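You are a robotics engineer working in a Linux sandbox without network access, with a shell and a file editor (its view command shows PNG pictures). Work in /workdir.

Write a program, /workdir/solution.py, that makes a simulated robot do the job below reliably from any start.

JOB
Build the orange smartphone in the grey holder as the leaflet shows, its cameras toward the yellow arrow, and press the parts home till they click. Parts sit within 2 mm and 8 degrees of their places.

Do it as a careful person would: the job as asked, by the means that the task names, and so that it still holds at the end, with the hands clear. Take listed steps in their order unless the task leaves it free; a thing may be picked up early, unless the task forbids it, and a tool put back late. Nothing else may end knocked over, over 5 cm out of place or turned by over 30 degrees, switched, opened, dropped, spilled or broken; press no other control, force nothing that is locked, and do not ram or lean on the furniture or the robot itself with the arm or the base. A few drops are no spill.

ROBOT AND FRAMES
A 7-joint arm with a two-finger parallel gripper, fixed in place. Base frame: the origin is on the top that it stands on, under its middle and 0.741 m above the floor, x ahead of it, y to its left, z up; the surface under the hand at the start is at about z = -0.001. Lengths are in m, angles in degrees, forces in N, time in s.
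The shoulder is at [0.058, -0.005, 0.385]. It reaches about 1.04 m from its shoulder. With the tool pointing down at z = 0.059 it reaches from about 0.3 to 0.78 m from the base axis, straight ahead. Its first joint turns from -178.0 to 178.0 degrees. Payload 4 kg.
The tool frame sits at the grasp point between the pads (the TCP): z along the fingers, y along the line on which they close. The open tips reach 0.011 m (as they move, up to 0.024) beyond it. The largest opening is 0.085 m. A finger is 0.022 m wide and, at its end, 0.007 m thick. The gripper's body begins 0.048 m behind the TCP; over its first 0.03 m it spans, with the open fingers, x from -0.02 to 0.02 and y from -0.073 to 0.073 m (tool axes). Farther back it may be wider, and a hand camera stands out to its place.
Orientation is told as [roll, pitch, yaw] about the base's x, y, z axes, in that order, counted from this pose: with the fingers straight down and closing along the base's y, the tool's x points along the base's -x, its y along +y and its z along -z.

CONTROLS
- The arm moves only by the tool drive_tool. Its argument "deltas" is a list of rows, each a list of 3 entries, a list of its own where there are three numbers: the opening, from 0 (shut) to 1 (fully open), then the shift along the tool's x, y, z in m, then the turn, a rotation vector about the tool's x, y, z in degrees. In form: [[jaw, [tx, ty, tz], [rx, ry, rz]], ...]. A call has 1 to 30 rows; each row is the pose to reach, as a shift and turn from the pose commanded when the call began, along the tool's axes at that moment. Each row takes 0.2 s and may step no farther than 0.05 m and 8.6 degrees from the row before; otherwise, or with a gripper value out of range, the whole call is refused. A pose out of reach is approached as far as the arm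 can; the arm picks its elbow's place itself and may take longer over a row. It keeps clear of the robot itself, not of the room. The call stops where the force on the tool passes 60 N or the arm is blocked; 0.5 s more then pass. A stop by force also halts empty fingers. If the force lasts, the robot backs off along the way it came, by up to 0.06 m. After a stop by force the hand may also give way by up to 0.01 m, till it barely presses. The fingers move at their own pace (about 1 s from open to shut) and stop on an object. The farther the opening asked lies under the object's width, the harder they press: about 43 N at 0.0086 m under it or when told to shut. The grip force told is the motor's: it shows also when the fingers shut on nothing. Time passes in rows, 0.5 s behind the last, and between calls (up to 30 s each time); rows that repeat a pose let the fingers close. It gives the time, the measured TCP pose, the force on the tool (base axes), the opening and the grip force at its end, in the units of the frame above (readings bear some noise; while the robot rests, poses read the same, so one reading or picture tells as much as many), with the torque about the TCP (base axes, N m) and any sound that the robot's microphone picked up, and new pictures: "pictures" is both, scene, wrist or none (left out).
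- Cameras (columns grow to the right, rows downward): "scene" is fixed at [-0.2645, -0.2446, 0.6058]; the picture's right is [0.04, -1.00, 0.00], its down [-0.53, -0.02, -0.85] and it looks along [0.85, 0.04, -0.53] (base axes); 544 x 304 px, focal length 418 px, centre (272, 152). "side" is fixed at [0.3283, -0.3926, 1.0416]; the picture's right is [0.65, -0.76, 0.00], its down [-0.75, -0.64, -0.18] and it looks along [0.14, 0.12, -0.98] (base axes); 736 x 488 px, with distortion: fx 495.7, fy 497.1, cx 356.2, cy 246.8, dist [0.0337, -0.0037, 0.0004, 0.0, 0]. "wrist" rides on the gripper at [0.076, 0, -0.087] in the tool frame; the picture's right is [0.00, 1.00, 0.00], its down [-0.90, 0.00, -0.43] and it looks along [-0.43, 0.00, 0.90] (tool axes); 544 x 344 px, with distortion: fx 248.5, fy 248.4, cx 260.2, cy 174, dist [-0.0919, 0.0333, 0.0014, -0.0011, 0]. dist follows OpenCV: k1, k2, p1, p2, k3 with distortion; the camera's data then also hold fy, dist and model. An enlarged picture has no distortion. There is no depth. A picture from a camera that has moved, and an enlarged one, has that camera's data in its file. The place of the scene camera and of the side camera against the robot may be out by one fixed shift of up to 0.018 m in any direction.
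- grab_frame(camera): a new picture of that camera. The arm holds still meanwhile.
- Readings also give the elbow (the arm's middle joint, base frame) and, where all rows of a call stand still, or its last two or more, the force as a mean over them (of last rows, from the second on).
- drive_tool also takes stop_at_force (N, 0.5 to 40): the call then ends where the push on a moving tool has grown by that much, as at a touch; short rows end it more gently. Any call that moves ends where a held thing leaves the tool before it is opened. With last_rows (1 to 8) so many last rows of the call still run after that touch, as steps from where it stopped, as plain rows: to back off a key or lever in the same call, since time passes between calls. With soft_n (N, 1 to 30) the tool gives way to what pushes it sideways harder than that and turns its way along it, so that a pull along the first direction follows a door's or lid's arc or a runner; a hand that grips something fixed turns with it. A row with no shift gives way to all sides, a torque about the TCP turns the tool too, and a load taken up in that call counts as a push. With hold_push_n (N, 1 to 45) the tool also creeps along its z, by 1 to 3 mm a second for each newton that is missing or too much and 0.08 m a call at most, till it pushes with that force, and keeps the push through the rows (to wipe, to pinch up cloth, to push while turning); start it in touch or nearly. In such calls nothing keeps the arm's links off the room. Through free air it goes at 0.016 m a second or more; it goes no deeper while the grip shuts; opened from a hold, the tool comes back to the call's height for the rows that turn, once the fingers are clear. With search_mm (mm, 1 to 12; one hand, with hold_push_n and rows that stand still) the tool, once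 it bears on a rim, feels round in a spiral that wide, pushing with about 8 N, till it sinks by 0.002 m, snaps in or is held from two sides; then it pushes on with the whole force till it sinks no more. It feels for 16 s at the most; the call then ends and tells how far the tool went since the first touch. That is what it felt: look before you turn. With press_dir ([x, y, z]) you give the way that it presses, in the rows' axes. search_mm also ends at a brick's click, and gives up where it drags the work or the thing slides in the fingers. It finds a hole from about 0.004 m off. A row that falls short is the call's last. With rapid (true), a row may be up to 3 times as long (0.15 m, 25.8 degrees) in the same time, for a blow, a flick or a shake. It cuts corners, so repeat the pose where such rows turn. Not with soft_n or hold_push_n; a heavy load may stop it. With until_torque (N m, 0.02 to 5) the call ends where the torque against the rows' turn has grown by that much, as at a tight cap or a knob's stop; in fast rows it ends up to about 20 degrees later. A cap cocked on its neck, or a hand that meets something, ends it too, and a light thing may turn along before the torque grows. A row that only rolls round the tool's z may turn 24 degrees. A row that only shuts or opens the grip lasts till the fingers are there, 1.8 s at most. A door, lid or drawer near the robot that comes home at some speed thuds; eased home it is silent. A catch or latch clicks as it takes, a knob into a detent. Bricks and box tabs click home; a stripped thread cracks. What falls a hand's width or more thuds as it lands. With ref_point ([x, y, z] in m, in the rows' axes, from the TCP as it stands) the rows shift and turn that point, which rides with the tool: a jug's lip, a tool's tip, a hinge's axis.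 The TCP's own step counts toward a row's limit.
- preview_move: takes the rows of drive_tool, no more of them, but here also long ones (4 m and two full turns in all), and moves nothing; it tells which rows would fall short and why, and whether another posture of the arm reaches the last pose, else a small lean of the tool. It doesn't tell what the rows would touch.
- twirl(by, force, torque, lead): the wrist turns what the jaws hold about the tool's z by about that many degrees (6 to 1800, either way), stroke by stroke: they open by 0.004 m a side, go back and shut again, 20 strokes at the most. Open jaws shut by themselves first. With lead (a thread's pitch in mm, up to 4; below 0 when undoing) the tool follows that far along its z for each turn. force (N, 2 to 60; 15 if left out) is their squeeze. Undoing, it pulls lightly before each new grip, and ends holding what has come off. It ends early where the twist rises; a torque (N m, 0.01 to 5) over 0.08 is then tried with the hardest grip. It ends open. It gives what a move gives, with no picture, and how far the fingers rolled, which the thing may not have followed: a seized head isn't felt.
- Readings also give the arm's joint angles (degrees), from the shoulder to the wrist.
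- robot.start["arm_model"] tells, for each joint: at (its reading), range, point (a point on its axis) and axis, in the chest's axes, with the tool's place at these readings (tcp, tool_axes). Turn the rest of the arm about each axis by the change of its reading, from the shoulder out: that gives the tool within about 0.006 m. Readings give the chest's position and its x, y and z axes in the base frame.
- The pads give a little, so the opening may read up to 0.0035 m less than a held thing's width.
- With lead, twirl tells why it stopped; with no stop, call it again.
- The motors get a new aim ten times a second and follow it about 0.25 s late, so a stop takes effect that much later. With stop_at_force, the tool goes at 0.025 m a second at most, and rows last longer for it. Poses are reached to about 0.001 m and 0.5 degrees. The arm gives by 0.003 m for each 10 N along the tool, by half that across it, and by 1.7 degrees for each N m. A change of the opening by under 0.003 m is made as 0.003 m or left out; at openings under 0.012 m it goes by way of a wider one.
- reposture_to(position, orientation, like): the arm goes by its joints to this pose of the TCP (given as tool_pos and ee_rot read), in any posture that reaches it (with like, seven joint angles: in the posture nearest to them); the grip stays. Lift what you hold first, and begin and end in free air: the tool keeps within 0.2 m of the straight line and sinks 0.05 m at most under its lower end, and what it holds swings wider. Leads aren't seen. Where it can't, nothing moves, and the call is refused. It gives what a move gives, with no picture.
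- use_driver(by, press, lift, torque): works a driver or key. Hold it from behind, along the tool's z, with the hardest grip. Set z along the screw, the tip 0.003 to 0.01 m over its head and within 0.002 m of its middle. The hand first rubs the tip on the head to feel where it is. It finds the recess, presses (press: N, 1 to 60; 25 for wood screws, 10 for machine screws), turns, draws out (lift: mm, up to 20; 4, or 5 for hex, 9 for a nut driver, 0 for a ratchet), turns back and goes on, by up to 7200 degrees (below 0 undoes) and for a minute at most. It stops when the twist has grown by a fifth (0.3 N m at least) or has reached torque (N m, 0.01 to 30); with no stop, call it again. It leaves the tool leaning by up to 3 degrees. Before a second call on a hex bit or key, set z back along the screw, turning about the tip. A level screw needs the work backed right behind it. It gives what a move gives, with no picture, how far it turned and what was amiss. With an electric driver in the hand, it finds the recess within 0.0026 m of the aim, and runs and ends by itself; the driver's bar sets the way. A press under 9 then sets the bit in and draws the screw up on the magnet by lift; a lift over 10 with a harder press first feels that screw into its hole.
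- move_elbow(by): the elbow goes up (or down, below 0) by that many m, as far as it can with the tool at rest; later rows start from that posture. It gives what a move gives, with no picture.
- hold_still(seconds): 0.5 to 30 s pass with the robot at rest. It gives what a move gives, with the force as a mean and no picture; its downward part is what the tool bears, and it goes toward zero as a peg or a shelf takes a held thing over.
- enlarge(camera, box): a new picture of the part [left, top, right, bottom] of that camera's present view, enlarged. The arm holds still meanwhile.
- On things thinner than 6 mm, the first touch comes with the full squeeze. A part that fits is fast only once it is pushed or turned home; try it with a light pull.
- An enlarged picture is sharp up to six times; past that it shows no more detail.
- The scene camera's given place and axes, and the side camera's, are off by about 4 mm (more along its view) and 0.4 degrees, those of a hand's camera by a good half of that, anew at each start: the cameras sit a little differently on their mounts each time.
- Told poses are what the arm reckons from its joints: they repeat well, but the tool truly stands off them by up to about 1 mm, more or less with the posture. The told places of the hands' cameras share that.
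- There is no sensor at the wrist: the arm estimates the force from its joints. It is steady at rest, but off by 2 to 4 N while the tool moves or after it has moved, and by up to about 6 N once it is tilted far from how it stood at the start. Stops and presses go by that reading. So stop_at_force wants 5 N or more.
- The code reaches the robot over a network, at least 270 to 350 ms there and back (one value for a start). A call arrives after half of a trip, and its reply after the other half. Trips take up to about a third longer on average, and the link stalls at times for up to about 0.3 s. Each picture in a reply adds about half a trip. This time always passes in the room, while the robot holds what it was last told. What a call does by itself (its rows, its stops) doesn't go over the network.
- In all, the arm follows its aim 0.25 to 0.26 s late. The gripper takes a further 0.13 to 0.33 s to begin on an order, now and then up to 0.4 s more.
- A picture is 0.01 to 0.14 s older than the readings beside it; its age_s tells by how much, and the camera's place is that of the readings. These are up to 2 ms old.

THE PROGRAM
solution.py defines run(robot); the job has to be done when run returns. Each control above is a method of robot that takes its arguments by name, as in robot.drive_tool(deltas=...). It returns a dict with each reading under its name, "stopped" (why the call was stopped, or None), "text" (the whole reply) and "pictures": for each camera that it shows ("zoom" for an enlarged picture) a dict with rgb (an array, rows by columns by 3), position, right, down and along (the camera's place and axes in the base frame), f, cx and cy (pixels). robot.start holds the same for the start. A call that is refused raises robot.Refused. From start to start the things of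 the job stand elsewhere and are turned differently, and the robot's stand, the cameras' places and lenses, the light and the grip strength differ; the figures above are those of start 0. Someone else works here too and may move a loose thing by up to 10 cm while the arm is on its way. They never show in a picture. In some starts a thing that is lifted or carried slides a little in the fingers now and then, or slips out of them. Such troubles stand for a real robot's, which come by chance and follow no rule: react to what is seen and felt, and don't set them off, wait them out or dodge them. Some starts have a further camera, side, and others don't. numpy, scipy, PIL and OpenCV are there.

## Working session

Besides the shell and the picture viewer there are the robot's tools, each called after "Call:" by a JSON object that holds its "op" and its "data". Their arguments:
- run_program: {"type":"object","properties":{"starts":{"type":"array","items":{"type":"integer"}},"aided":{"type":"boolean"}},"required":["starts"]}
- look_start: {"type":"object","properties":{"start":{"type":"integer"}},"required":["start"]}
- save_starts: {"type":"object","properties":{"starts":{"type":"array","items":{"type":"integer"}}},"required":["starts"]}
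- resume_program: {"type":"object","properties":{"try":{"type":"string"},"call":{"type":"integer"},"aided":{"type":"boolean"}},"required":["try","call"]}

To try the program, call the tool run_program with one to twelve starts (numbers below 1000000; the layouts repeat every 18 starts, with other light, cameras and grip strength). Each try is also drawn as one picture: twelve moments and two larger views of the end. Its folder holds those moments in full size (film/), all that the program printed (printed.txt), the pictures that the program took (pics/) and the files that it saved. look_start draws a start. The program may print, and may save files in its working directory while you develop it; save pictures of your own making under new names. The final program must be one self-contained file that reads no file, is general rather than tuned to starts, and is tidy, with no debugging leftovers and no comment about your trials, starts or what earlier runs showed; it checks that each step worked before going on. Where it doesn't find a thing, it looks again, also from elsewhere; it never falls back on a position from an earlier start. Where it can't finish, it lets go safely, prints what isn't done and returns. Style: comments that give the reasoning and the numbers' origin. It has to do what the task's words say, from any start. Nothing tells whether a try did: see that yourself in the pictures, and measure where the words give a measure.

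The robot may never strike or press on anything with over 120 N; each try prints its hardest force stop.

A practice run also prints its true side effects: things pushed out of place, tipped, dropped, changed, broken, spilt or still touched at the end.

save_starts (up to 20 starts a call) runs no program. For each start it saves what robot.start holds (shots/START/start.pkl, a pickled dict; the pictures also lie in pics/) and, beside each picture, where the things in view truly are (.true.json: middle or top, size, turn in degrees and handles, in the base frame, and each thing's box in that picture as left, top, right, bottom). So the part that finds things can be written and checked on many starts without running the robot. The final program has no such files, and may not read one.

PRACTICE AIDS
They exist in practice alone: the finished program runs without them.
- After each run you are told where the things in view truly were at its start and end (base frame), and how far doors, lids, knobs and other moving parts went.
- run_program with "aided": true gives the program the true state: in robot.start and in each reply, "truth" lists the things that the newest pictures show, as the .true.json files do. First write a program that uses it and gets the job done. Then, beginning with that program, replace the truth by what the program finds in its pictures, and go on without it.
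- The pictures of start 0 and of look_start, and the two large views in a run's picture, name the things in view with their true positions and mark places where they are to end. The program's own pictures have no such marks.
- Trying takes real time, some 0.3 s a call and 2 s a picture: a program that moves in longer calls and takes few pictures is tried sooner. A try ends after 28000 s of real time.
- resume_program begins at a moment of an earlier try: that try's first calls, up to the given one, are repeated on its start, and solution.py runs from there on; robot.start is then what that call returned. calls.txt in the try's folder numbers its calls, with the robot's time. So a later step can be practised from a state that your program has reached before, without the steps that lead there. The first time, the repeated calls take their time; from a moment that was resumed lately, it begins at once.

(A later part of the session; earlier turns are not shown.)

```bash
cd /workdir && wc -l src/*.py && cat dev/build.sh && ls
```

```text
   67 src/1_geometry.py
  233 src/2_kit.py
  283 src/3_vision.py
  218 src/4_arm.py
  296 src/5_bench.py
  580 src/6_job.py
 1677 total
#!/bin/bash
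# build.sh final | dev [extra.py]
cd /workdir
if [ "$1" = final ]; then cat src/*.py > solution.py; else cat src/*.py $2 dev/wrap.py > solution.py; fi
python3 -m py_compile solution.py && wc -l solution.py
__pycache__
dev
leaflet.png
pics
runs
shots
solution.py
src
start0
```

```bash
cd /workdir && cat src/6_job.py
```

```text
# ------------------------------------------------------------------- the job

PLAY = 2.5  # between a part and each open pad
BITE = 4.2  # with less of a part's side between them, the chamfered tips tend to ride up over it
SQUEEZE = 9.0  # an opening so far under a part's width gives the full grip
LEANS = sorted([*range(-20, 20, 4), *range(20, 61, 5)], key=abs)  # the camera is on the high side above 0
OVER = (65, -57)  # the utmost leans at which the hand's body, and its camera, still clear the table


class Grip:
    """A way to hold a part.

    The pads close along the y axis of `origin`, a pose in the part's axes. The hand is shifted along
    the pads and leant about that axis. The tips' lowest corner is `foot` above the origin.
    """

    def __init__(self, width, origin, shift, lean, foot, side=BITE):
        self.width, self.origin, self.shift, self.lean, self.side = width, origin, shift, lean, side
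        angle, tip = np.radians(abs(lean)) + 1e-9, fingertip(width)
        # Leaning pads meet the part only on either side of their low corner; that stretch is centred.
        ahead, behind = min((side - foot) / np.tan(angle), 2 * PAD * np.cos(angle)), (side - foot) * np.tan(angle)
        middle = np.sign(lean) * (PAD * np.cos(angle) + (behind - ahead) / 2)
        self.T = origin @ pose((shift - middle, 0, foot + PAD * np.sin(angle)), (0, lean, 0)) @ DOWN @ level(z=-tip)
        # The fingers' outline as (distance from the pad, height above the tip), from gripping to open.
        play, half = PLAY * (width > 0), PAD + 0.8 * (abs(lean) < 15)
        outline = [(0.5, 0.9), (1.4, 0), (2.6, 0), (3.8, 0)] + [
            (u + play, h) for u, h in ((3.8, 0), (5.4, 1.6), (7, 3.2), (10, 10), (17, 25))]
        self.points = carry(self.T, [(x, s * (width / 2 + u), tip - h) for u, h in outline for s in (1, -1)
                                     for x in np.linspace(-half, half, 12)])

    def bite(self, edge):
        """How deep between the pads some 3 mm of an edge lie; its points are 1 mm apart."""
        x, _, z = carry(inv(self.T), edge).T
        inside = (PAD - abs(x)) * (1 if abs(self.lean) > 30 else 9)  # a pad that leans far bites with its side
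        return np.sort(np.minimum(fingertip(self.width) - z, inside + 1.4 * (inside > 0)))[-4]


def handles(shape, face, T):
    """The four ways to grip a face of a shape that lies at T, each for a hand that stands as upright as it can.

    Yields the grip's origin, the width, the length, the height, and points along the top edge.
    """
    for yaw in (0, 90, 180, 270):
        length, width = (face.h, face.w) if yaw % 180 else (face.w, face.h)
        middle, top = level(face.x, face.y, 0, yaw), min(face.z + 0.3 + shape.legs * bool(yaw % 180), shape.height)
        righted = pose(turn=(0, np.degrees(np.arctan2(*(T @ middle)[2, [0, 2]])), 0))
        x, _, z = carry(inv(righted), [(u * length / 2, 0, v) for u in (-1, 1) for v in (0, top)]).T
        straight = max(length / 2 - face.r, 1.5)
        edge = carry(middle, [(u, 0, top) for u in np.linspace(-straight, straight, int(2 * straight) + 1)])
        yield middle @ righted @ pose((x.mean(), 0, z.min())), width, length, np.ptp(z), edge


@dataclass
class Hold:
    """A part in the hand, and what is to become of it."""
    part: Model
    grip: Grip
    release: float  # the hand's lean if the part is laid aside
    direct: bool = False  # whether it can go straight to its seat
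    T: np.ndarray = None  # its pose in the tool's axes


class Job:
    def __init__(self, robot):
        self.arm = Arm(robot)
        self.bench = Bench(robot, self.arm)
        self.at = self.bench.at
        self.hold = None
        self.built, self.clicked = [], []  # the steps that are done, and those of them that a catch holds
        self.tried = []  # the hand's poses in the latest grips, as long as they fail
        self.tosses = itertools.cycle((-48, -53, -43, -57))  # a small part that is turned over drops and may bounce back

    def seat(self, step):
        return self.at[step.base] @ step.seat

    def travel(self, goal):
        self.arm.travel(goal, self.bench.table + CARRY)

    def above(self, T):
        return raised(T, max(self.bench.table + CARRY - T[2, 3], 12))

    def reaches(self, T):
        """Whether the arm gets to a pose and above it, short of the wrist's stops at 175 and 117 degrees."""
        arm, above = self.arm, self.above(T)
        return min(arm.leeway(T), arm.leeway(above)) > 4 and abs(arm.twist(T)) < 168 and arm.bend(above) < 105

    def feel(self, T, doubt):
        """Touches down with the shut fingers on a surface within `doubt` of the tips' pose T; returns its height."""
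        arm = self.arm
        arm.jaw = 0
        self.travel(raised(T @ DOWN, fingertip(0) + doubt + 2))
        if not arm.touch(2 * doubt + 8):
            raise Trouble("there is nothing under the fingers")
        return arm.T[2, 3] - fingertip(0)

    def prepare(self):
        """Finds the work, the true place of the hand's camera, and the holder's height."""
        arm, bench = self.arm, self.bench
        bench.find_holder()
        bench.survey([FRAME])
        if FRAME not in self.at:
            bench.search(FRAME)
        # The shut fingers stand out against the frame, and show where the camera sits on the hand.
        self.travel(arm.within_reach(arm.upright(*self.at[FRAME][:2, 3], bench.table + CARRY)))
        sides = np.array([[0, 0, 1, PAD], [1, 0, 0, 0], [0, 1, 0, 3.6], [0, 0, 0, 1.0]])
        view = arm.look(carry(arm.T @ sides, FINGERS.corners(8)))
        view.boxes = []
        sightings = spot(view, FINGERS, arm.T @ sides, 8, 0, (4, 4, 4, 0.01, 0.01, 0.01))
        if not sightings:
            raise Trouble("the camera does not make out the fingers")
        arm.mount = pose(sides[:3, 3] - (inv(arm.T) @ sightings[0].T)[:3, 3]) @ arm.mount
        # The fingers are too small to tell the camera's distance well. The frame tells it, once it is touched.
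        bench.examine(FRAME)
        height = self.feel(level(*carry(self.at[FRAME], (0, 0, FLOOR)), yaw_of(arm.T)), 4) - FLOOR
        arm.rise(12)
        bench.examine(FRAME)
        ray = sides[:3, 3] - arm.mount[:3, 3]
        arm.mount = pose(ray / ray[2] * (self.at[FRAME][2, 3] - height)) @ arm.mount
        bench.table = self.feel(arm.upright(*carry(self.at[HOLDER], (0, 0, BED))) @ DOWN, 12) - BED
        self.at[HOLDER][2, 3] = bench.table
        arm.move(arm.within_reach(raised(arm.T, 110) @ level(-30)))
        sightings = spot(arm.look(), HOLDER, self.at[HOLDER], 20, 10, FLAT)
        if not sightings or sightings[0].score < 0.4:
            raise Trouble("the holder is not where it seemed")
        self.at[HOLDER] = flattened(sightings[0].T)
        bench.survey([step.part for step in STEPS[1:]])

    def grips(self, part, leans):
        """The ways to take a part as it lies, each with the first of `leans` that works, and their costs."""
        arm, bench, T, shape = self.arm, self.bench, self.at[part], self.bench.shape(part)
        ground = carry(T, shape.corners())[:, 2].min()
        on_stand = ground > bench.table + MAT + 2.5 and bench.vacant(T[:3, 3], 0, *(set(self.at) - {HOLDER}))
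        # Off its stand the port board is too thin for the tips, and is taken by the sides of its socket.
        face = shape.faces[1 if shape is PORT_BOARD and not on_stand and tilt_of(T) < 8 else 0]
        for origin, width, length, side, edge in handles(shape, face, T):
            if tilt_of(T @ origin) > 40 or face is PORT_BOARD.faces[1] and width != face.w:
                continue
            within = max(length / 2 - face.r - PAD, PAD - length / 2, 5.5)
            shifts = {s * shift for shift in (0, within / 2, within, length / 2 - face.r + PAD - 4.5) for s in (1, -1)}
            for shift, foot in itertools.product(shifts, {np.clip(side - BITE, -1.7, limit) for limit in (0.3, side)}):
                for lean in leans if width < OPEN - 10 else ():
                    grip = Grip(width, origin, shift, lean, foot, side)
                    hand, points = T @ grip.T, carry(T, grip.points)
                    if lean and foot > 0.3 or not self.reaches(hand):
                        continue
                    lift = max(bench.overlap(points, part), ground - STAND * on_stand - points[:, 2].min(),
                               (shape.height_at(grip.points) - grip.points[:, 2]).max(), 0)
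                    bite, doubts = grip.bite(edge - lift * T[2, :3]), bench.doubts(hand)
                    if bite > 1.6 and doubts < 7 and bench.overlap(carry(hand, HULL), part) - lift < -2:
                        failed = sum(apart(hand, P) < 15 and abs(wrap(yaw_of(inv(hand) @ P), 180)) < 20 for P in self.tried)
                        flimsy = (part.legs or part is PORT_BOARD) and width < length  # by the long edges of a thin plate
                        yield grip, (0.3 * abs(shift) / within + 2 * (abs(shift) > within) + abs(shift) / 40
                                     + abs(lean - leans[0]) / 8 + tilt_of(T @ origin) / 6 + 0.3 * (foot > 0.3)
                                     + 3 * max(BITE - bite, 0) + lift / 10 + 0.4 * doubts + 2 * failed + 2 * flimsy
                                     + min(abs(arm.twist(hand) - arm.twist(arm.T)), 90) / 200)
                        break

    def plan(self, step):
        """The best way to take a part, or None if it is out of reach as it lies."""
        arm, bench, part, options = self.arm, self.bench, step.part, []
        T, shape = self.at[part], bench.shape(part)
        there = raised(self.seat(step), max(step.release - 0.15, 1.8))
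        for grip, cost in self.grips(part, LEANS):
            flat = np.degrees(np.arctan2(grip.T[2, 0], -grip.T[2, 2]))
            if tilt_of(T) > 50:  # it is tipped far enough to topple, from the pads' lower corner
                options.append((cost + np.sign(flat) * (grip.shift / 5 - 1), Hold(part, grip, np.clip(flat, -52, 55))))
            options.append((cost + 14, Hold(part, grip, np.clip(flat, -25, max(grip.lean, 25)))))
            if shape is part and tilt_of(T) < 0.5 and abs(grip.lean) <= 12 and self.reaches(there @ grip.T):
                drop = max(bench.overlap(carry(there, grip.points), part), 0)
                swing = abs(arm.twist(there @ grip.T) - arm.twist(T @ grip.T))
                hidden = inv(grip.T)[0, 3] < 1 - PAD  # from the camera, behind the fingers
                options.append((cost + 1.5 * drop + 0.4 * bench.doubts(there @ grip.T) + swing / 600 + 3 * hidden,
                                Hold(part, grip, grip.lean, direct=True)))
        # A part on its face is taken by a hand that leans one way, and let go leaning the other way.
        # That brings it only a little past the vertical, so it is turned end over end, and topples best if slender.
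        for grip, cost in self.grips(part, OVER[:1]) if shape is part.overturned[0] else ():
            if bench.roomy(T @ grip.T, part):
                stout = part.height / part.size.prod() * grip.width
                options.append((cost - grip.shift / 5 + 15 * stout - 6 + abs(arm.twist(T @ grip.T)) / 60,
                                Hold(part, grip, OVER[1])))
        return min(options, key=lambda option: option[0])[1] if options else None

    def swing(self, part):
        """Draws the near end of a far part round, so that a leaning hand can take it by its sides."""
        arm, T = self.arm, flattened(self.at[part])
        if part.size[0] > part.size[1]:
            T = T @ level(yaw=90)
        width, length = sorted(part.size)
        across, along, _ = np.sign(carry(inv(T), arm.shoulder))
        start = level(*carry(T, (-across * (width / 2 + 18), along * 0.38 * length, 0)))
        poses = (start @ Grip(0, level(yaw=arm.heading(start @ DOWN)), 0, lean, 16, 16).T for lean in LEANS)
        goal = next((P for P in poses if self.reaches(raised(P, -16))), None)
        if goal is None:
            self.bench.mirages.append((part, T))
        else:
            arm.jaw = 0
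            self.travel(goal)
            arm.touch(26)
            arm.rise(4.5)  # the first 2.5 mm only unload the joints
            arm.drive(line(arm.T, pose(T[:3, 0] * across * (16 + 0.3 * length)) @ arm.T, 4), stop_at_force=12)
            arm.move(self.above(arm.T))
        self.bench.lose(part, T)

    def drag_out(self, part):
        """Drags a part that the fingers cannot get round to the most open ground near it."""
        arm, bench, T, shape = self.arm, self.bench, self.at[part], self.bench.shape(part)
        corners = carry(T, shape.corners(-2))
        foot = level(*corners.mean(0)[:2], corners[:, 2].min() + 1.2)
        corners[:, 2] = foot[2, 3]
        around = lattice(foot, 6, (part.size.max() / 2 + 12) / 6).reshape(-1, 3)
        self.tried, ways = [], []
        bench.mirages.append((part, T))
        self.put_finger_on(part, raised(foot, np.ptp(carry(T, shape.corners())[:, 2]) - 1.2 - part.height), 15)
        for yaw in range(0, 360, 15):
            for shift in carry(level(yaw=yaw), [(far, 0, 0) for far in range(10, 121, 5)]):
                crowding = (bench.depths(around + shift, part) > 0).mean()
                blocked = (bench.depths(corners + shift, part) > 0).mean()
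                ways.append((crowding + blocked + norm(shift) / 500 + (arm.leeway(pose(shift) @ arm.T) < 10), *shift))
                if blocked > 0.3:
                    break
        shift, start = pose(min(ways)[1:]), raised(arm.T, -1.5)
        bench.lose(part, shift @ T)
        arm.drive([start, start] + line(start, shift @ start, 5), rest=1, stop_at_force=12)
        arm.rise(20)

    def approach(self, step):
        """Goes above a part until a look from there confirms the way to take it; returns that way and the view."""
        arm, bench, part, view = self.arm, self.bench, step.part, None
        for k in range(10):
            if part not in self.at:
                bench.search(part)
            hold = self.plan(step)
            if hold is None and norm(arm.wrist(arm.upright(*self.at[part][:3, 3]))) > arm.spans[1] - 30:
                self.swing(part)
                continue
            if view and (hold is None or len(self.tried) > 2):
                self.drag_out(part)
                view = None
                continue
            goal = self.above(self.at[part] @ hold.grip.T if hold else arm.upright(*self.at[part][:3, 3]))
            if hold and view and arm.is_at(goal, 16):
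                return hold, view
            arm.jaw = min(hold.grip.width + 30, OPEN) if hold else OPEN  # out of the camera's way
            self.travel(goal)
            T, shape = self.at[part], bench.shape(part)
            view = bench.examine(part)
            moved = abs(carry(inv(T) @ self.at[part], shape.corners()) - shape.corners()).max()
            if hold and k > 1 and bench.shape(part) is shape and moved < k + 1:  # two ways may be equally good
                return hold, view
        raise Trouble(f"there is no way to take the {part.name}")
< truncated lines 251-308 >
...ip.width + 2 * PLAY - 1)
        # A part that is tipped topples toward the hand, which therefore backs off along the fingers.
        back = hold.grip.side + 9 + hold.part.size.max() / 2 * (tilt_of(arm.T) > 45)
        arm.drive(line(arm.T, arm.T @ level(z=-back) if tilt_of(arm.T) > 45 else raised(arm.T, back), 10))

    def can_turn_over(self, T):
        """Whether a hand that leans all the way could take something from about T."""
        hands = (T @ Grip(0, np.eye(4), shift, OVER[0], 0).T for shift in (-10, 10))
        return all(self.reaches(hand) and self.bench.roomy(hand, None) for hand in hands)

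    def lay_aside(self):
        """Lays the held part on bare table, where the hand can take it again as it likes."""
        arm, bench, hold, part = self.arm, self.bench, self.hold, self.hold.part
        turning = hold.release == OVER[1]
        hand = pose(turn=(0, next(self.tosses) if turning and part.size.max() < 30 else hold.release, 0)) @ DOWN
        corners = carry(hand @ hold.T, bench.shape(part).corners())
        body = np.vstack([carry(inv(hold.grip.T), hold.grip.points), HULL + (0, 0, 3)])
        extent = np.ptp(corners, axis=0)
        # It topples from its lowest edge, and then takes up more room on that side.
        fall = np.hypot(extent[0], extent[2]) - extent[0]
        way = np.sign(corners[:, 0].mean() - corners[corners[:, 2].argmin(), 0])
        hand = level(*-corners.mean(0)[:2] - (way * fall / 2, 0), -min(*corners[:, 2], *carry(hand, body)[:, 2])) @ hand
        half = (extent + (fall, 0, 0)) / 2 + (12 if part.size.max() > 80 else 22)
        footprint = lattice(np.eye(4), 7, 1 / 7).reshape(-1, 3) * half
        still_overturned = bench.shape(part) is part.overturned[0] and not turning

        def fits(place):
            return (self.reaches(place @ hand) and bench.bare(carry(place, footprint)).all()
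                    and (-26 < hold.release < 46 or bench.roomy(place @ hand, None))
                    and (not still_overturned or self.can_turn_over(place)))

        points = carry(self.at[HOLDER], [(x, y, 0) for x in range(-300, 401, 15) for y in range(-300, 141, 15)])
        places = [arm.upright(*point, twist) @ DOWN for point in points[bench.bare(points)]
                  if arm.leeway(raised(arm.upright(*point), 25)) > 25 for twist in range(-125, 126, 25)]
        places.sort(key=lambda place: apart(place, arm.T) + 2 * abs(arm.twist(place @ DOWN) - arm.twist(arm.T)))
        places = list(itertools.islice(filter(fits, places), 40))
        if not places:
            raise Trouble(f"there is no room to lay the {part.name} down")
        place = min(places, key=lambda place: bench.doubts(place @ hand))
        arm.travel(raised(place @ hand, 14), bench.table + CARRY + fall)
        arm.touch(14 if turning else 24)  # the camera is not to touch
        self.let_go()
        if abs(hold.release - hold.grip.lean) > 40 or tilt_of(self.at[part]) > 5:
            bench.note(part, part, place)  # it has toppled, and how is left to the next look
            bench.fallen.add(part)

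    def locate(self, base, view):
        """Measures the thing that a part goes onto. What is built on it helps, though each part may sit a little off."""
        base = FRAME if base is MAIN_BOARD else base  # too little of the board shows beside a shield
        on_it = [step for step in STEPS if step.part in self.at and step.base in (base, MAIN_BOARD) and step.part is not base]
        things = [base] + [step.part for step in on_it if step in self.built and base is FRAME]
        views = [view.behind([step.part.box(self.at[step.part], 0.6) for step in on_it if step.part is not thing])
                 for thing in things]
        seats = [inv(self.at[base]) @ self.at[thing] for thing in things]

        def measure(guess):
            def sights(x):
                moves = [level(dx, dy, 0, yaw) for dx, dy, yaw in x.reshape(-1, 3)]
                return [(view, thing, guess @ moves[0] @ seat @ move)
                        for view, thing, seat, move in zip(views, things, seats, [np.eye(4)] + moves[1:])]

            x, shares = adjust(sights, [1, 1, 1] + [0.12, 0.12, 0.6] * (len(things) - 1), reaches([view], guess, 1.2))
            return sum(np.square(shares)), sights(x)[0][2]

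        # The frame has 1.5 mm of play in the holder, and a fit may stick on the wrong one of two near edges.
        score, T = max((measure(self.at[base] @ level(*shift)) for shift in ((0, 0), (1, 1), (1, -1), (-1, 1), (-1, -1))),
                       key=lambda result: result[0] * 0.8 ** apart(result[1], self.at[base]))
        if score < 0.1 and base is not HOLDER:  # which is screwed down
            raise Trouble(f"the {base.name} is not where it was")
        self.at[base] = T
        for step in self.built:
            if step.part not in (base, FRAME):
                self.at[step.part] = self.seat(step)

    def place(self, step):
        arm, hold, part = self.arm, self.hold, step.part

        def aim():
            there = raised(self.seat(step), step.hover)
            fingers = carry(there @ inv(hold.T) @ inv(hold.grip.T), hold.grip.points)
            return raised(there, max(self.bench.overlap(fingers, part) + 0.35, 0))

        hidden = part is COVER  # it hides the frame, which is therefore measured from beside it
        self.travel(arm.within_reach(raised(aim(), 7) @ inv(hold.T) @ level(0, 75 * hidden, -20 * hidden)))
        if hidden:
            view = arm.look(carry(self.at[step.base], step.base.corners(3)))
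            self.locate(step.base, view.behind([part.box(arm.T @ hold.T, 1)]))
            arm.move(raised(aim(), 7) @ inv(hold.T))
        for k in range(10):
            view = arm.look(carry(aim(), part.corners(24)))
            self.check_hold(view)
            if not hidden:
                self.locate(step.base, view.behind([part.box(arm.T @ hold.T, 1)]))
            # The seats leave 0.3 mm all round, and the bevels a little more.
            miss = abs(carry(inv(aim()) @ arm.T @ hold.T, part.corners()) - part.corners()).max(0)
            if k and miss[:2].max() < 0.22 + 0.02 * k and miss[2] < 0.6 + 0.1 * k:
                break
            goal, corners, entry = aim() @ inv(hold.T), carry(hold.T, part.corners()), aim()[:3, :3] @ step.entry
            arm.jog(goal, corners, (0.13, 0.13, 0.35), entry)
            arm.settle(goal, corners, (0.3, 0.3, 0.35), entry)
        if step.hover > step.release + 2:
            arm.touch(step.hover - step.release)
        self.let_go()

    def look_down_on(self, thing, T):
        """A picture from almost straight above; the larger the thing, the farther up and aside the fingers go."""
        arm, size = self.arm, thing.size.max()
        arm.jaw = 0
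        over = level(*T[:2, 3], self.bench.table + CARRY + 0.55 * max(size - 25, 0), yaw_of(arm.T)) @ DOWN
        if tilt_of(arm.T) > 15 or abs(arm.twist(over)) > 165 or apart(arm.T, over) > 150:
            over = arm.upright(*over[:3, 3], np.clip(arm.twist(arm.T), -120, 120))
        self.travel(arm.within_reach(over @ level(-45)))
        return arm.look(carry(T, thing.corners(max(20 - size / 8, 5))))

    def inspect(self, step):
        """Measures a part near its seat; returns how far its middle, and its worst corner, are from their places."""
        part, seat = step.part, self.seat(step)
        view = self.look_down_on(part, seat)
        sightings = spot(view, part, raised(seat, max(step.proud, 0.5)), 10, 25, FLAT)
        if not sightings or sightings[0].score < LIKELY:
            self.at[part] = seat
            self.bench.examine(part)
            raise Trouble(f"the {part.name} does not lie flat at its seat")
        self.bench.note(part, part, flattened(sightings[0].T))
        if part is not COVER:
            self.locate(step.base, view)
        miss = inv(self.seat(step)) @ self.at[part]
        return norm(miss[:2, 3]), abs(carry(miss, part.corners()) - part.corners())[:, :2].max()

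    def put_finger_on(self, part, T, turns=90):
        """Touches the middle of a part that lies at about T; returns how much higher it truly lies."""
        arm, top = self.arm, FLOOR if part is FRAME else part.height
        grips = [Grip(0, level(yaw=yaw), shift, 0, top) for yaw in range(0, 360, turns) for shift in (0, -3.5, 3.5, -7, 7)]
        grip = min(grips, key=lambda g: (
            100 * (not self.reaches(T @ g.T)) + 5 * max(self.bench.overlap(carry(T, g.points), part) + 1.9, 0)
            + abs(g.shift) / 20 + abs(arm.twist(T @ g.T) - arm.twist(arm.T)) / 200))
        return self.feel(raised(T @ grip.T @ DOWN, -fingertip(0)), 3) - T[2, 3] - top

    def nudge(self, step, wiggle):
        """Drags a part to its seat under a fingertip, which bears on it with about 4 N more than a touch."""
        arm, T = self.arm, self.at[step.part]
        self.put_finger_on(step.part, T)
        seat, start = self.seat(step), raised(arm.T, -1.5)
        end = raised(seat, T[2, 3] - seat[2, 3]) @ inv(T) @ start
        circle = [level(0.9 * np.cos(t), 0.9 * np.sin(t)) @ end for t in np.repeat(np.linspace(0, 2 * np.pi, 7), 2)]
        arm.drive([start, start] + line(start, end, 0.7, 2)[:22] + [end], rest=1)
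        if wiggle:
            arm.drive(circle + [end])
        arm.rise(12)

    def press(self, step, clicks):
        """Presses a part with the shut fingers; returns whether it is home. `clicks` were heard before its own."""
        arm, part, seat = self.arm, step.part, self.seat(step)
        proud = self.put_finger_on(part, raised(seat, 1.4)) + 1.4
        start, sent, clicked = arm.T, np.zeros(3), False
        if part is FRAME and abs(proud) < 1:
            self.at[FRAME][2, 3] = seat[2, 3] + proud
        # A catch needs up to 45 N, and clicks half way in, so one more step follows. A loose part is only made sure of.
        while not clicked and arm.force[2] < (52 if step.proud else 12) and sent[2] > -38:
            clicked = arm.clicks > clicks
            # The joints give so that the tips drift sideways as they press; each step takes that back.
            move = np.append(start[:2, 3] - arm.T[:2, 3] + arm.force[:2] / 8, -3 if arm.force[2] < 40 else -2)
            arm.drive([pose(move) @ arm.T], rest=1)
            sent += move
        relieved = pose(-sent) @ arm.T
        arm.drive(line(arm.T, relieved, 8) + [raised(relieved, 8)])
        return arm.clicks > clicks or proud < 0.6

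    def seat_part(self, step):
        """Gets a part that lies at its seat home."""
        arm, clicks, play, misses = self.arm, self.arm.clicks, 1.0 * (step.part is FRAME), []
        while True:
            middle, corner = self.inspect(step)
            if (arm.clicks > clicks or middle < 0.8 + play and corner < 1.0 + play) and self.press(step, clicks):
                break
            if len(misses) > 3 or len(misses) > 1 and middle > max(1.5, 0.8 * misses[-2]):
                raise Trouble(f"the {step.part.name} does not go home as it lies")
            self.nudge(step, wiggle=bool(misses) or middle < 0.8)
            misses.append(middle)
        self.built.append(step)
        if arm.clicks > clicks:
            self.clicked.append(step)
            self.at[step.part] = self.seat(step)

    def audit(self):
        """Parts without a catch may have been knocked out of their pockets; those no longer count as built."""
        def score(step, view):
            seat = self.seat(step)
            return max([s.score for s in spot(view, step.part, seat, 3, 6, FLAT) if apart(s.T, seat) < 1.2], default=0)

        view = self.look_down_on(FRAME, self.at[FRAME])
        self.locate(FRAME, view)
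        for step in self.built[1:]:
            # In the wide picture an empty pocket may pass for a steel part.
            if not (step in self.clicked or self.bench.covered(step.part) or score(step, view) > 0.85
                    or score(step, self.arm.look(carry(self.seat(step), step.part.corners(16)))) > LIKELY):
                print(f"the {step.part.name} has left its seat")
                self.built.remove(step)
                self.bench.lose(step.part, self.seat(step))

    def lies_at_seat(self, step):
        miss = inv(self.seat(step)) @ self.at[step.part]
        return norm(miss[:2, 3]) < 9 and abs(yaw_of(miss)) < 25 and step.part not in self.bench.fallen

    def fit_part(self, step):
        lost = step.part not in self.at
        if lost:
            self.bench.search(step.part)
        if not (lost and self.lies_at_seat(step)):
            self.pick(step)
            if not self.hold.direct:
                self.lay_aside()
                return
            self.place(step)
        self.seat_part(step)
        if step.base in (FRAME, MAIN_BOARD) and step.part is not COVER:
            self.audit()

    def recover(self):
        """Gets the hand empty and clear after a step that went wrong."""
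        arm, hold = self.arm, self.hold
        if hold and hold.part in self.at:
            self.hold = None
            arm.grip(hold.grip.width + 2 * PLAY)
        elif hold and (arm.opening < hold.grip.width - 3 or "left the tool" in str(arm.stopped)):
            self.hold = None
            self.bench.lose(hold.part, arm.T @ hold.T)
        arm.move(arm.within_reach(self.above(arm.T)))
        if self.hold:
            self.lay_aside()

    def attempt(self, action, *arguments):
        """Returns whether an action went through; if not, the hand is left clear for the next one."""
        try:
            if self.hold:
                self.recover()
            action(*arguments)
            return True
        except Trouble as trouble:
            print(trouble)
        with contextlib.suppress(Trouble):
            self.recover()
        return False

    def build(self):
        if not any(self.attempt(self.prepare) for _ in range(3)):
            raise Trouble("the work could not be made out")
        tries = dict.fromkeys(STEPS, 0)
        while len(self.built) < len(STEPS):
            step = next(step for step in STEPS if step not in self.built)
            tries[step] += 1
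            if tries[step] > 30:  # each go at turning a part over may take three
                raise Trouble(f"the {step.part.name} does not go in")
            self.attempt(self.fit_part, step)

    def withdraw(self):
        """Sets down whatever is still in the hand, and takes the hand away."""
        arm = self.arm
        if self.hold:
            arm.touch(arm.T[2, 3] - self.bench.table)
            self.let_go()
        arm.move(arm.within_reach(raised(arm.T, max(200 - arm.T[2, 3], 0))))


def run(robot):
    job = Job(robot)
    for stage in (job.build, job.withdraw):
        try:
            stage()
        except Trouble as trouble:
            print(f"Stopping: {trouble}.")
    missing = [step.part.name for step in STEPS if step not in job.built]
    print(f"Not fitted: {', '.join(missing)}." if missing else "The phone is built.")
```

```bash
cd /workdir && sed -n 249,312p src/6_job.py
```

```text
                return hold, view
        raise Trouble(f"there is no way to take the {part.name}")

    def pick(self, step):
        arm, bench, part = self.arm, self.bench, step.part
        hold, view = self.approach(step)
        T, shape, grip = self.at[part], bench.shape(part), hold.grip
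        points = carry(T, grip.points)
        ground = points[:, 2].min() + bench.overlap(points, part)
        start = raised(T @ grip.T, max(ground - points[:, 2].min(), 0) + 4)
        arm.jaw = grip.width + 2 * PLAY
        arm.follow(line(arm.T, raised(start, grip.side + 4)) + [raised(start, grip.side + 2), raised(start, grip.side - 1), start])
        # The camera is vague about heights, so the open fingers feel for the ground, unless another part is there.
        if bench.vacant(points, 0, part, HOLDER).all() and arm.touch(STAND + 14):
            tips = carry(arm.T, [(x, y * (arm.opening / 2 + 2.6), fingertip(arm.opening))
                                 for x in (-PAD, PAD) for y in (-1, 1)])[:, 2]
            ground = min(tips.mean(), tips.min() + 0.2)
        stand = ground + STAND - part.legs * (shape is part)  # legs hang over a stand
        under_tips = max(shape.height_at(grip.points).max(), 0)
        small, sink = part.size.max() < 30, 0
        # The heights that it may lie at, each with a bias: a small part that has never been moved is on its stand.
        heights = [(ground - under_tips, 0), (stand, -4 * (small and part not in bench.stands)),
                   (T[2, 3] + bench.overlap(carry(T, shape.corners(-1)[::2]), part), 2)]
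        height, _ = min(heights, key=lambda h: abs(h[0] - T[2, 3]) + h[1])
        if tilt_of(T) < 0.5 and abs(height - T[2, 3]) < (2.5 if shape is part and not small else 6):
            T = self.at[part] = flattened(fit(shape, [view], view.slide(T, height), FLAT)[0])
            if height == stand:
                half = np.append(part.size * (0.3, 0.4) + 0.4, 0)  # a stand is 0.6 by 0.8 of its part
                bench.stands.setdefault(part, (raised(T, ground + STAND - height), -half, half))
        else:  # its pose is too uncertain: it is laid flat first; a small part is also taken as low down as may be
            hold.direct, sink = False, 8 if small else 0.8
        lift = ground - carry(T, grip.points)[:, 2].min() + 0.1
        arm.settle(raised(T @ grip.T, max(lift, -sink)), carry(inv(grip.T), shape.corners()), (0.45, 0.45, 0.25))
        hold.T, self.hold = inv(arm.T) @ T, hold
        self.tried.append(arm.T)
        arm.grip(grip.width + 1.5)
        if under_tips:  # tips that bear down ride up less readily over the rounded socket
            arm.rise(-4)
        arm.grip(grip.width - SQUEEZE)
        if abs(arm.opening - grip.width + 0.3) > 1.4:
            raise Trouble(f"the fingers missed the {part.name}")
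        arm.drive([raised(arm.T, 2), raised(arm.T, 5)] + line(raised(arm.T, 5), self.above(arm.T), 10))
        del self.at[part], self.tried[:]

    def check_hold(self, view):
        """Measures how the part sits in the hand. The pads centre it, but it may slide along them."""
        arm, hold = self.arm, self.hold
        planned = inv(hold.grip.T)
        guess = arm.T @ planned @ flattened(hold.grip.T @ hold.T)
        for sighting in spot(view, hold.part, guess, 5, 3, (2, 2, 0.01, 0.5, 0.5, 2)):
            T = inv(arm.T) @ sighting.T
            if sighting.score > 0.3 and abs(T[1, 3] - planned[1, 3]) < 1 and arm.opening > hold.grip.width - 2:
                hold.T = T
                return
        raise Trouble(f"the {hold.part.name} does not sit in the fingers")

    def let_go(self):
        arm, hold = self.arm, self.hold
        self.at[hold.part], self.hold = arm.T @ hold.T, None
        arm.grip(hold.grip.width + 2 * PLAY - 1)
        # A part that is tipped topples toward the hand, which therefore backs off along the fingers.
        back = hold.grip.side + 9 + hold.part.size.max() / 2 * (tilt_of(arm.T) > 45)
        arm.drive(line(arm.T, arm.T @ level(z=-back) if tilt_of(arm.T) > 45 else raised(arm.T, back), 10))
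```

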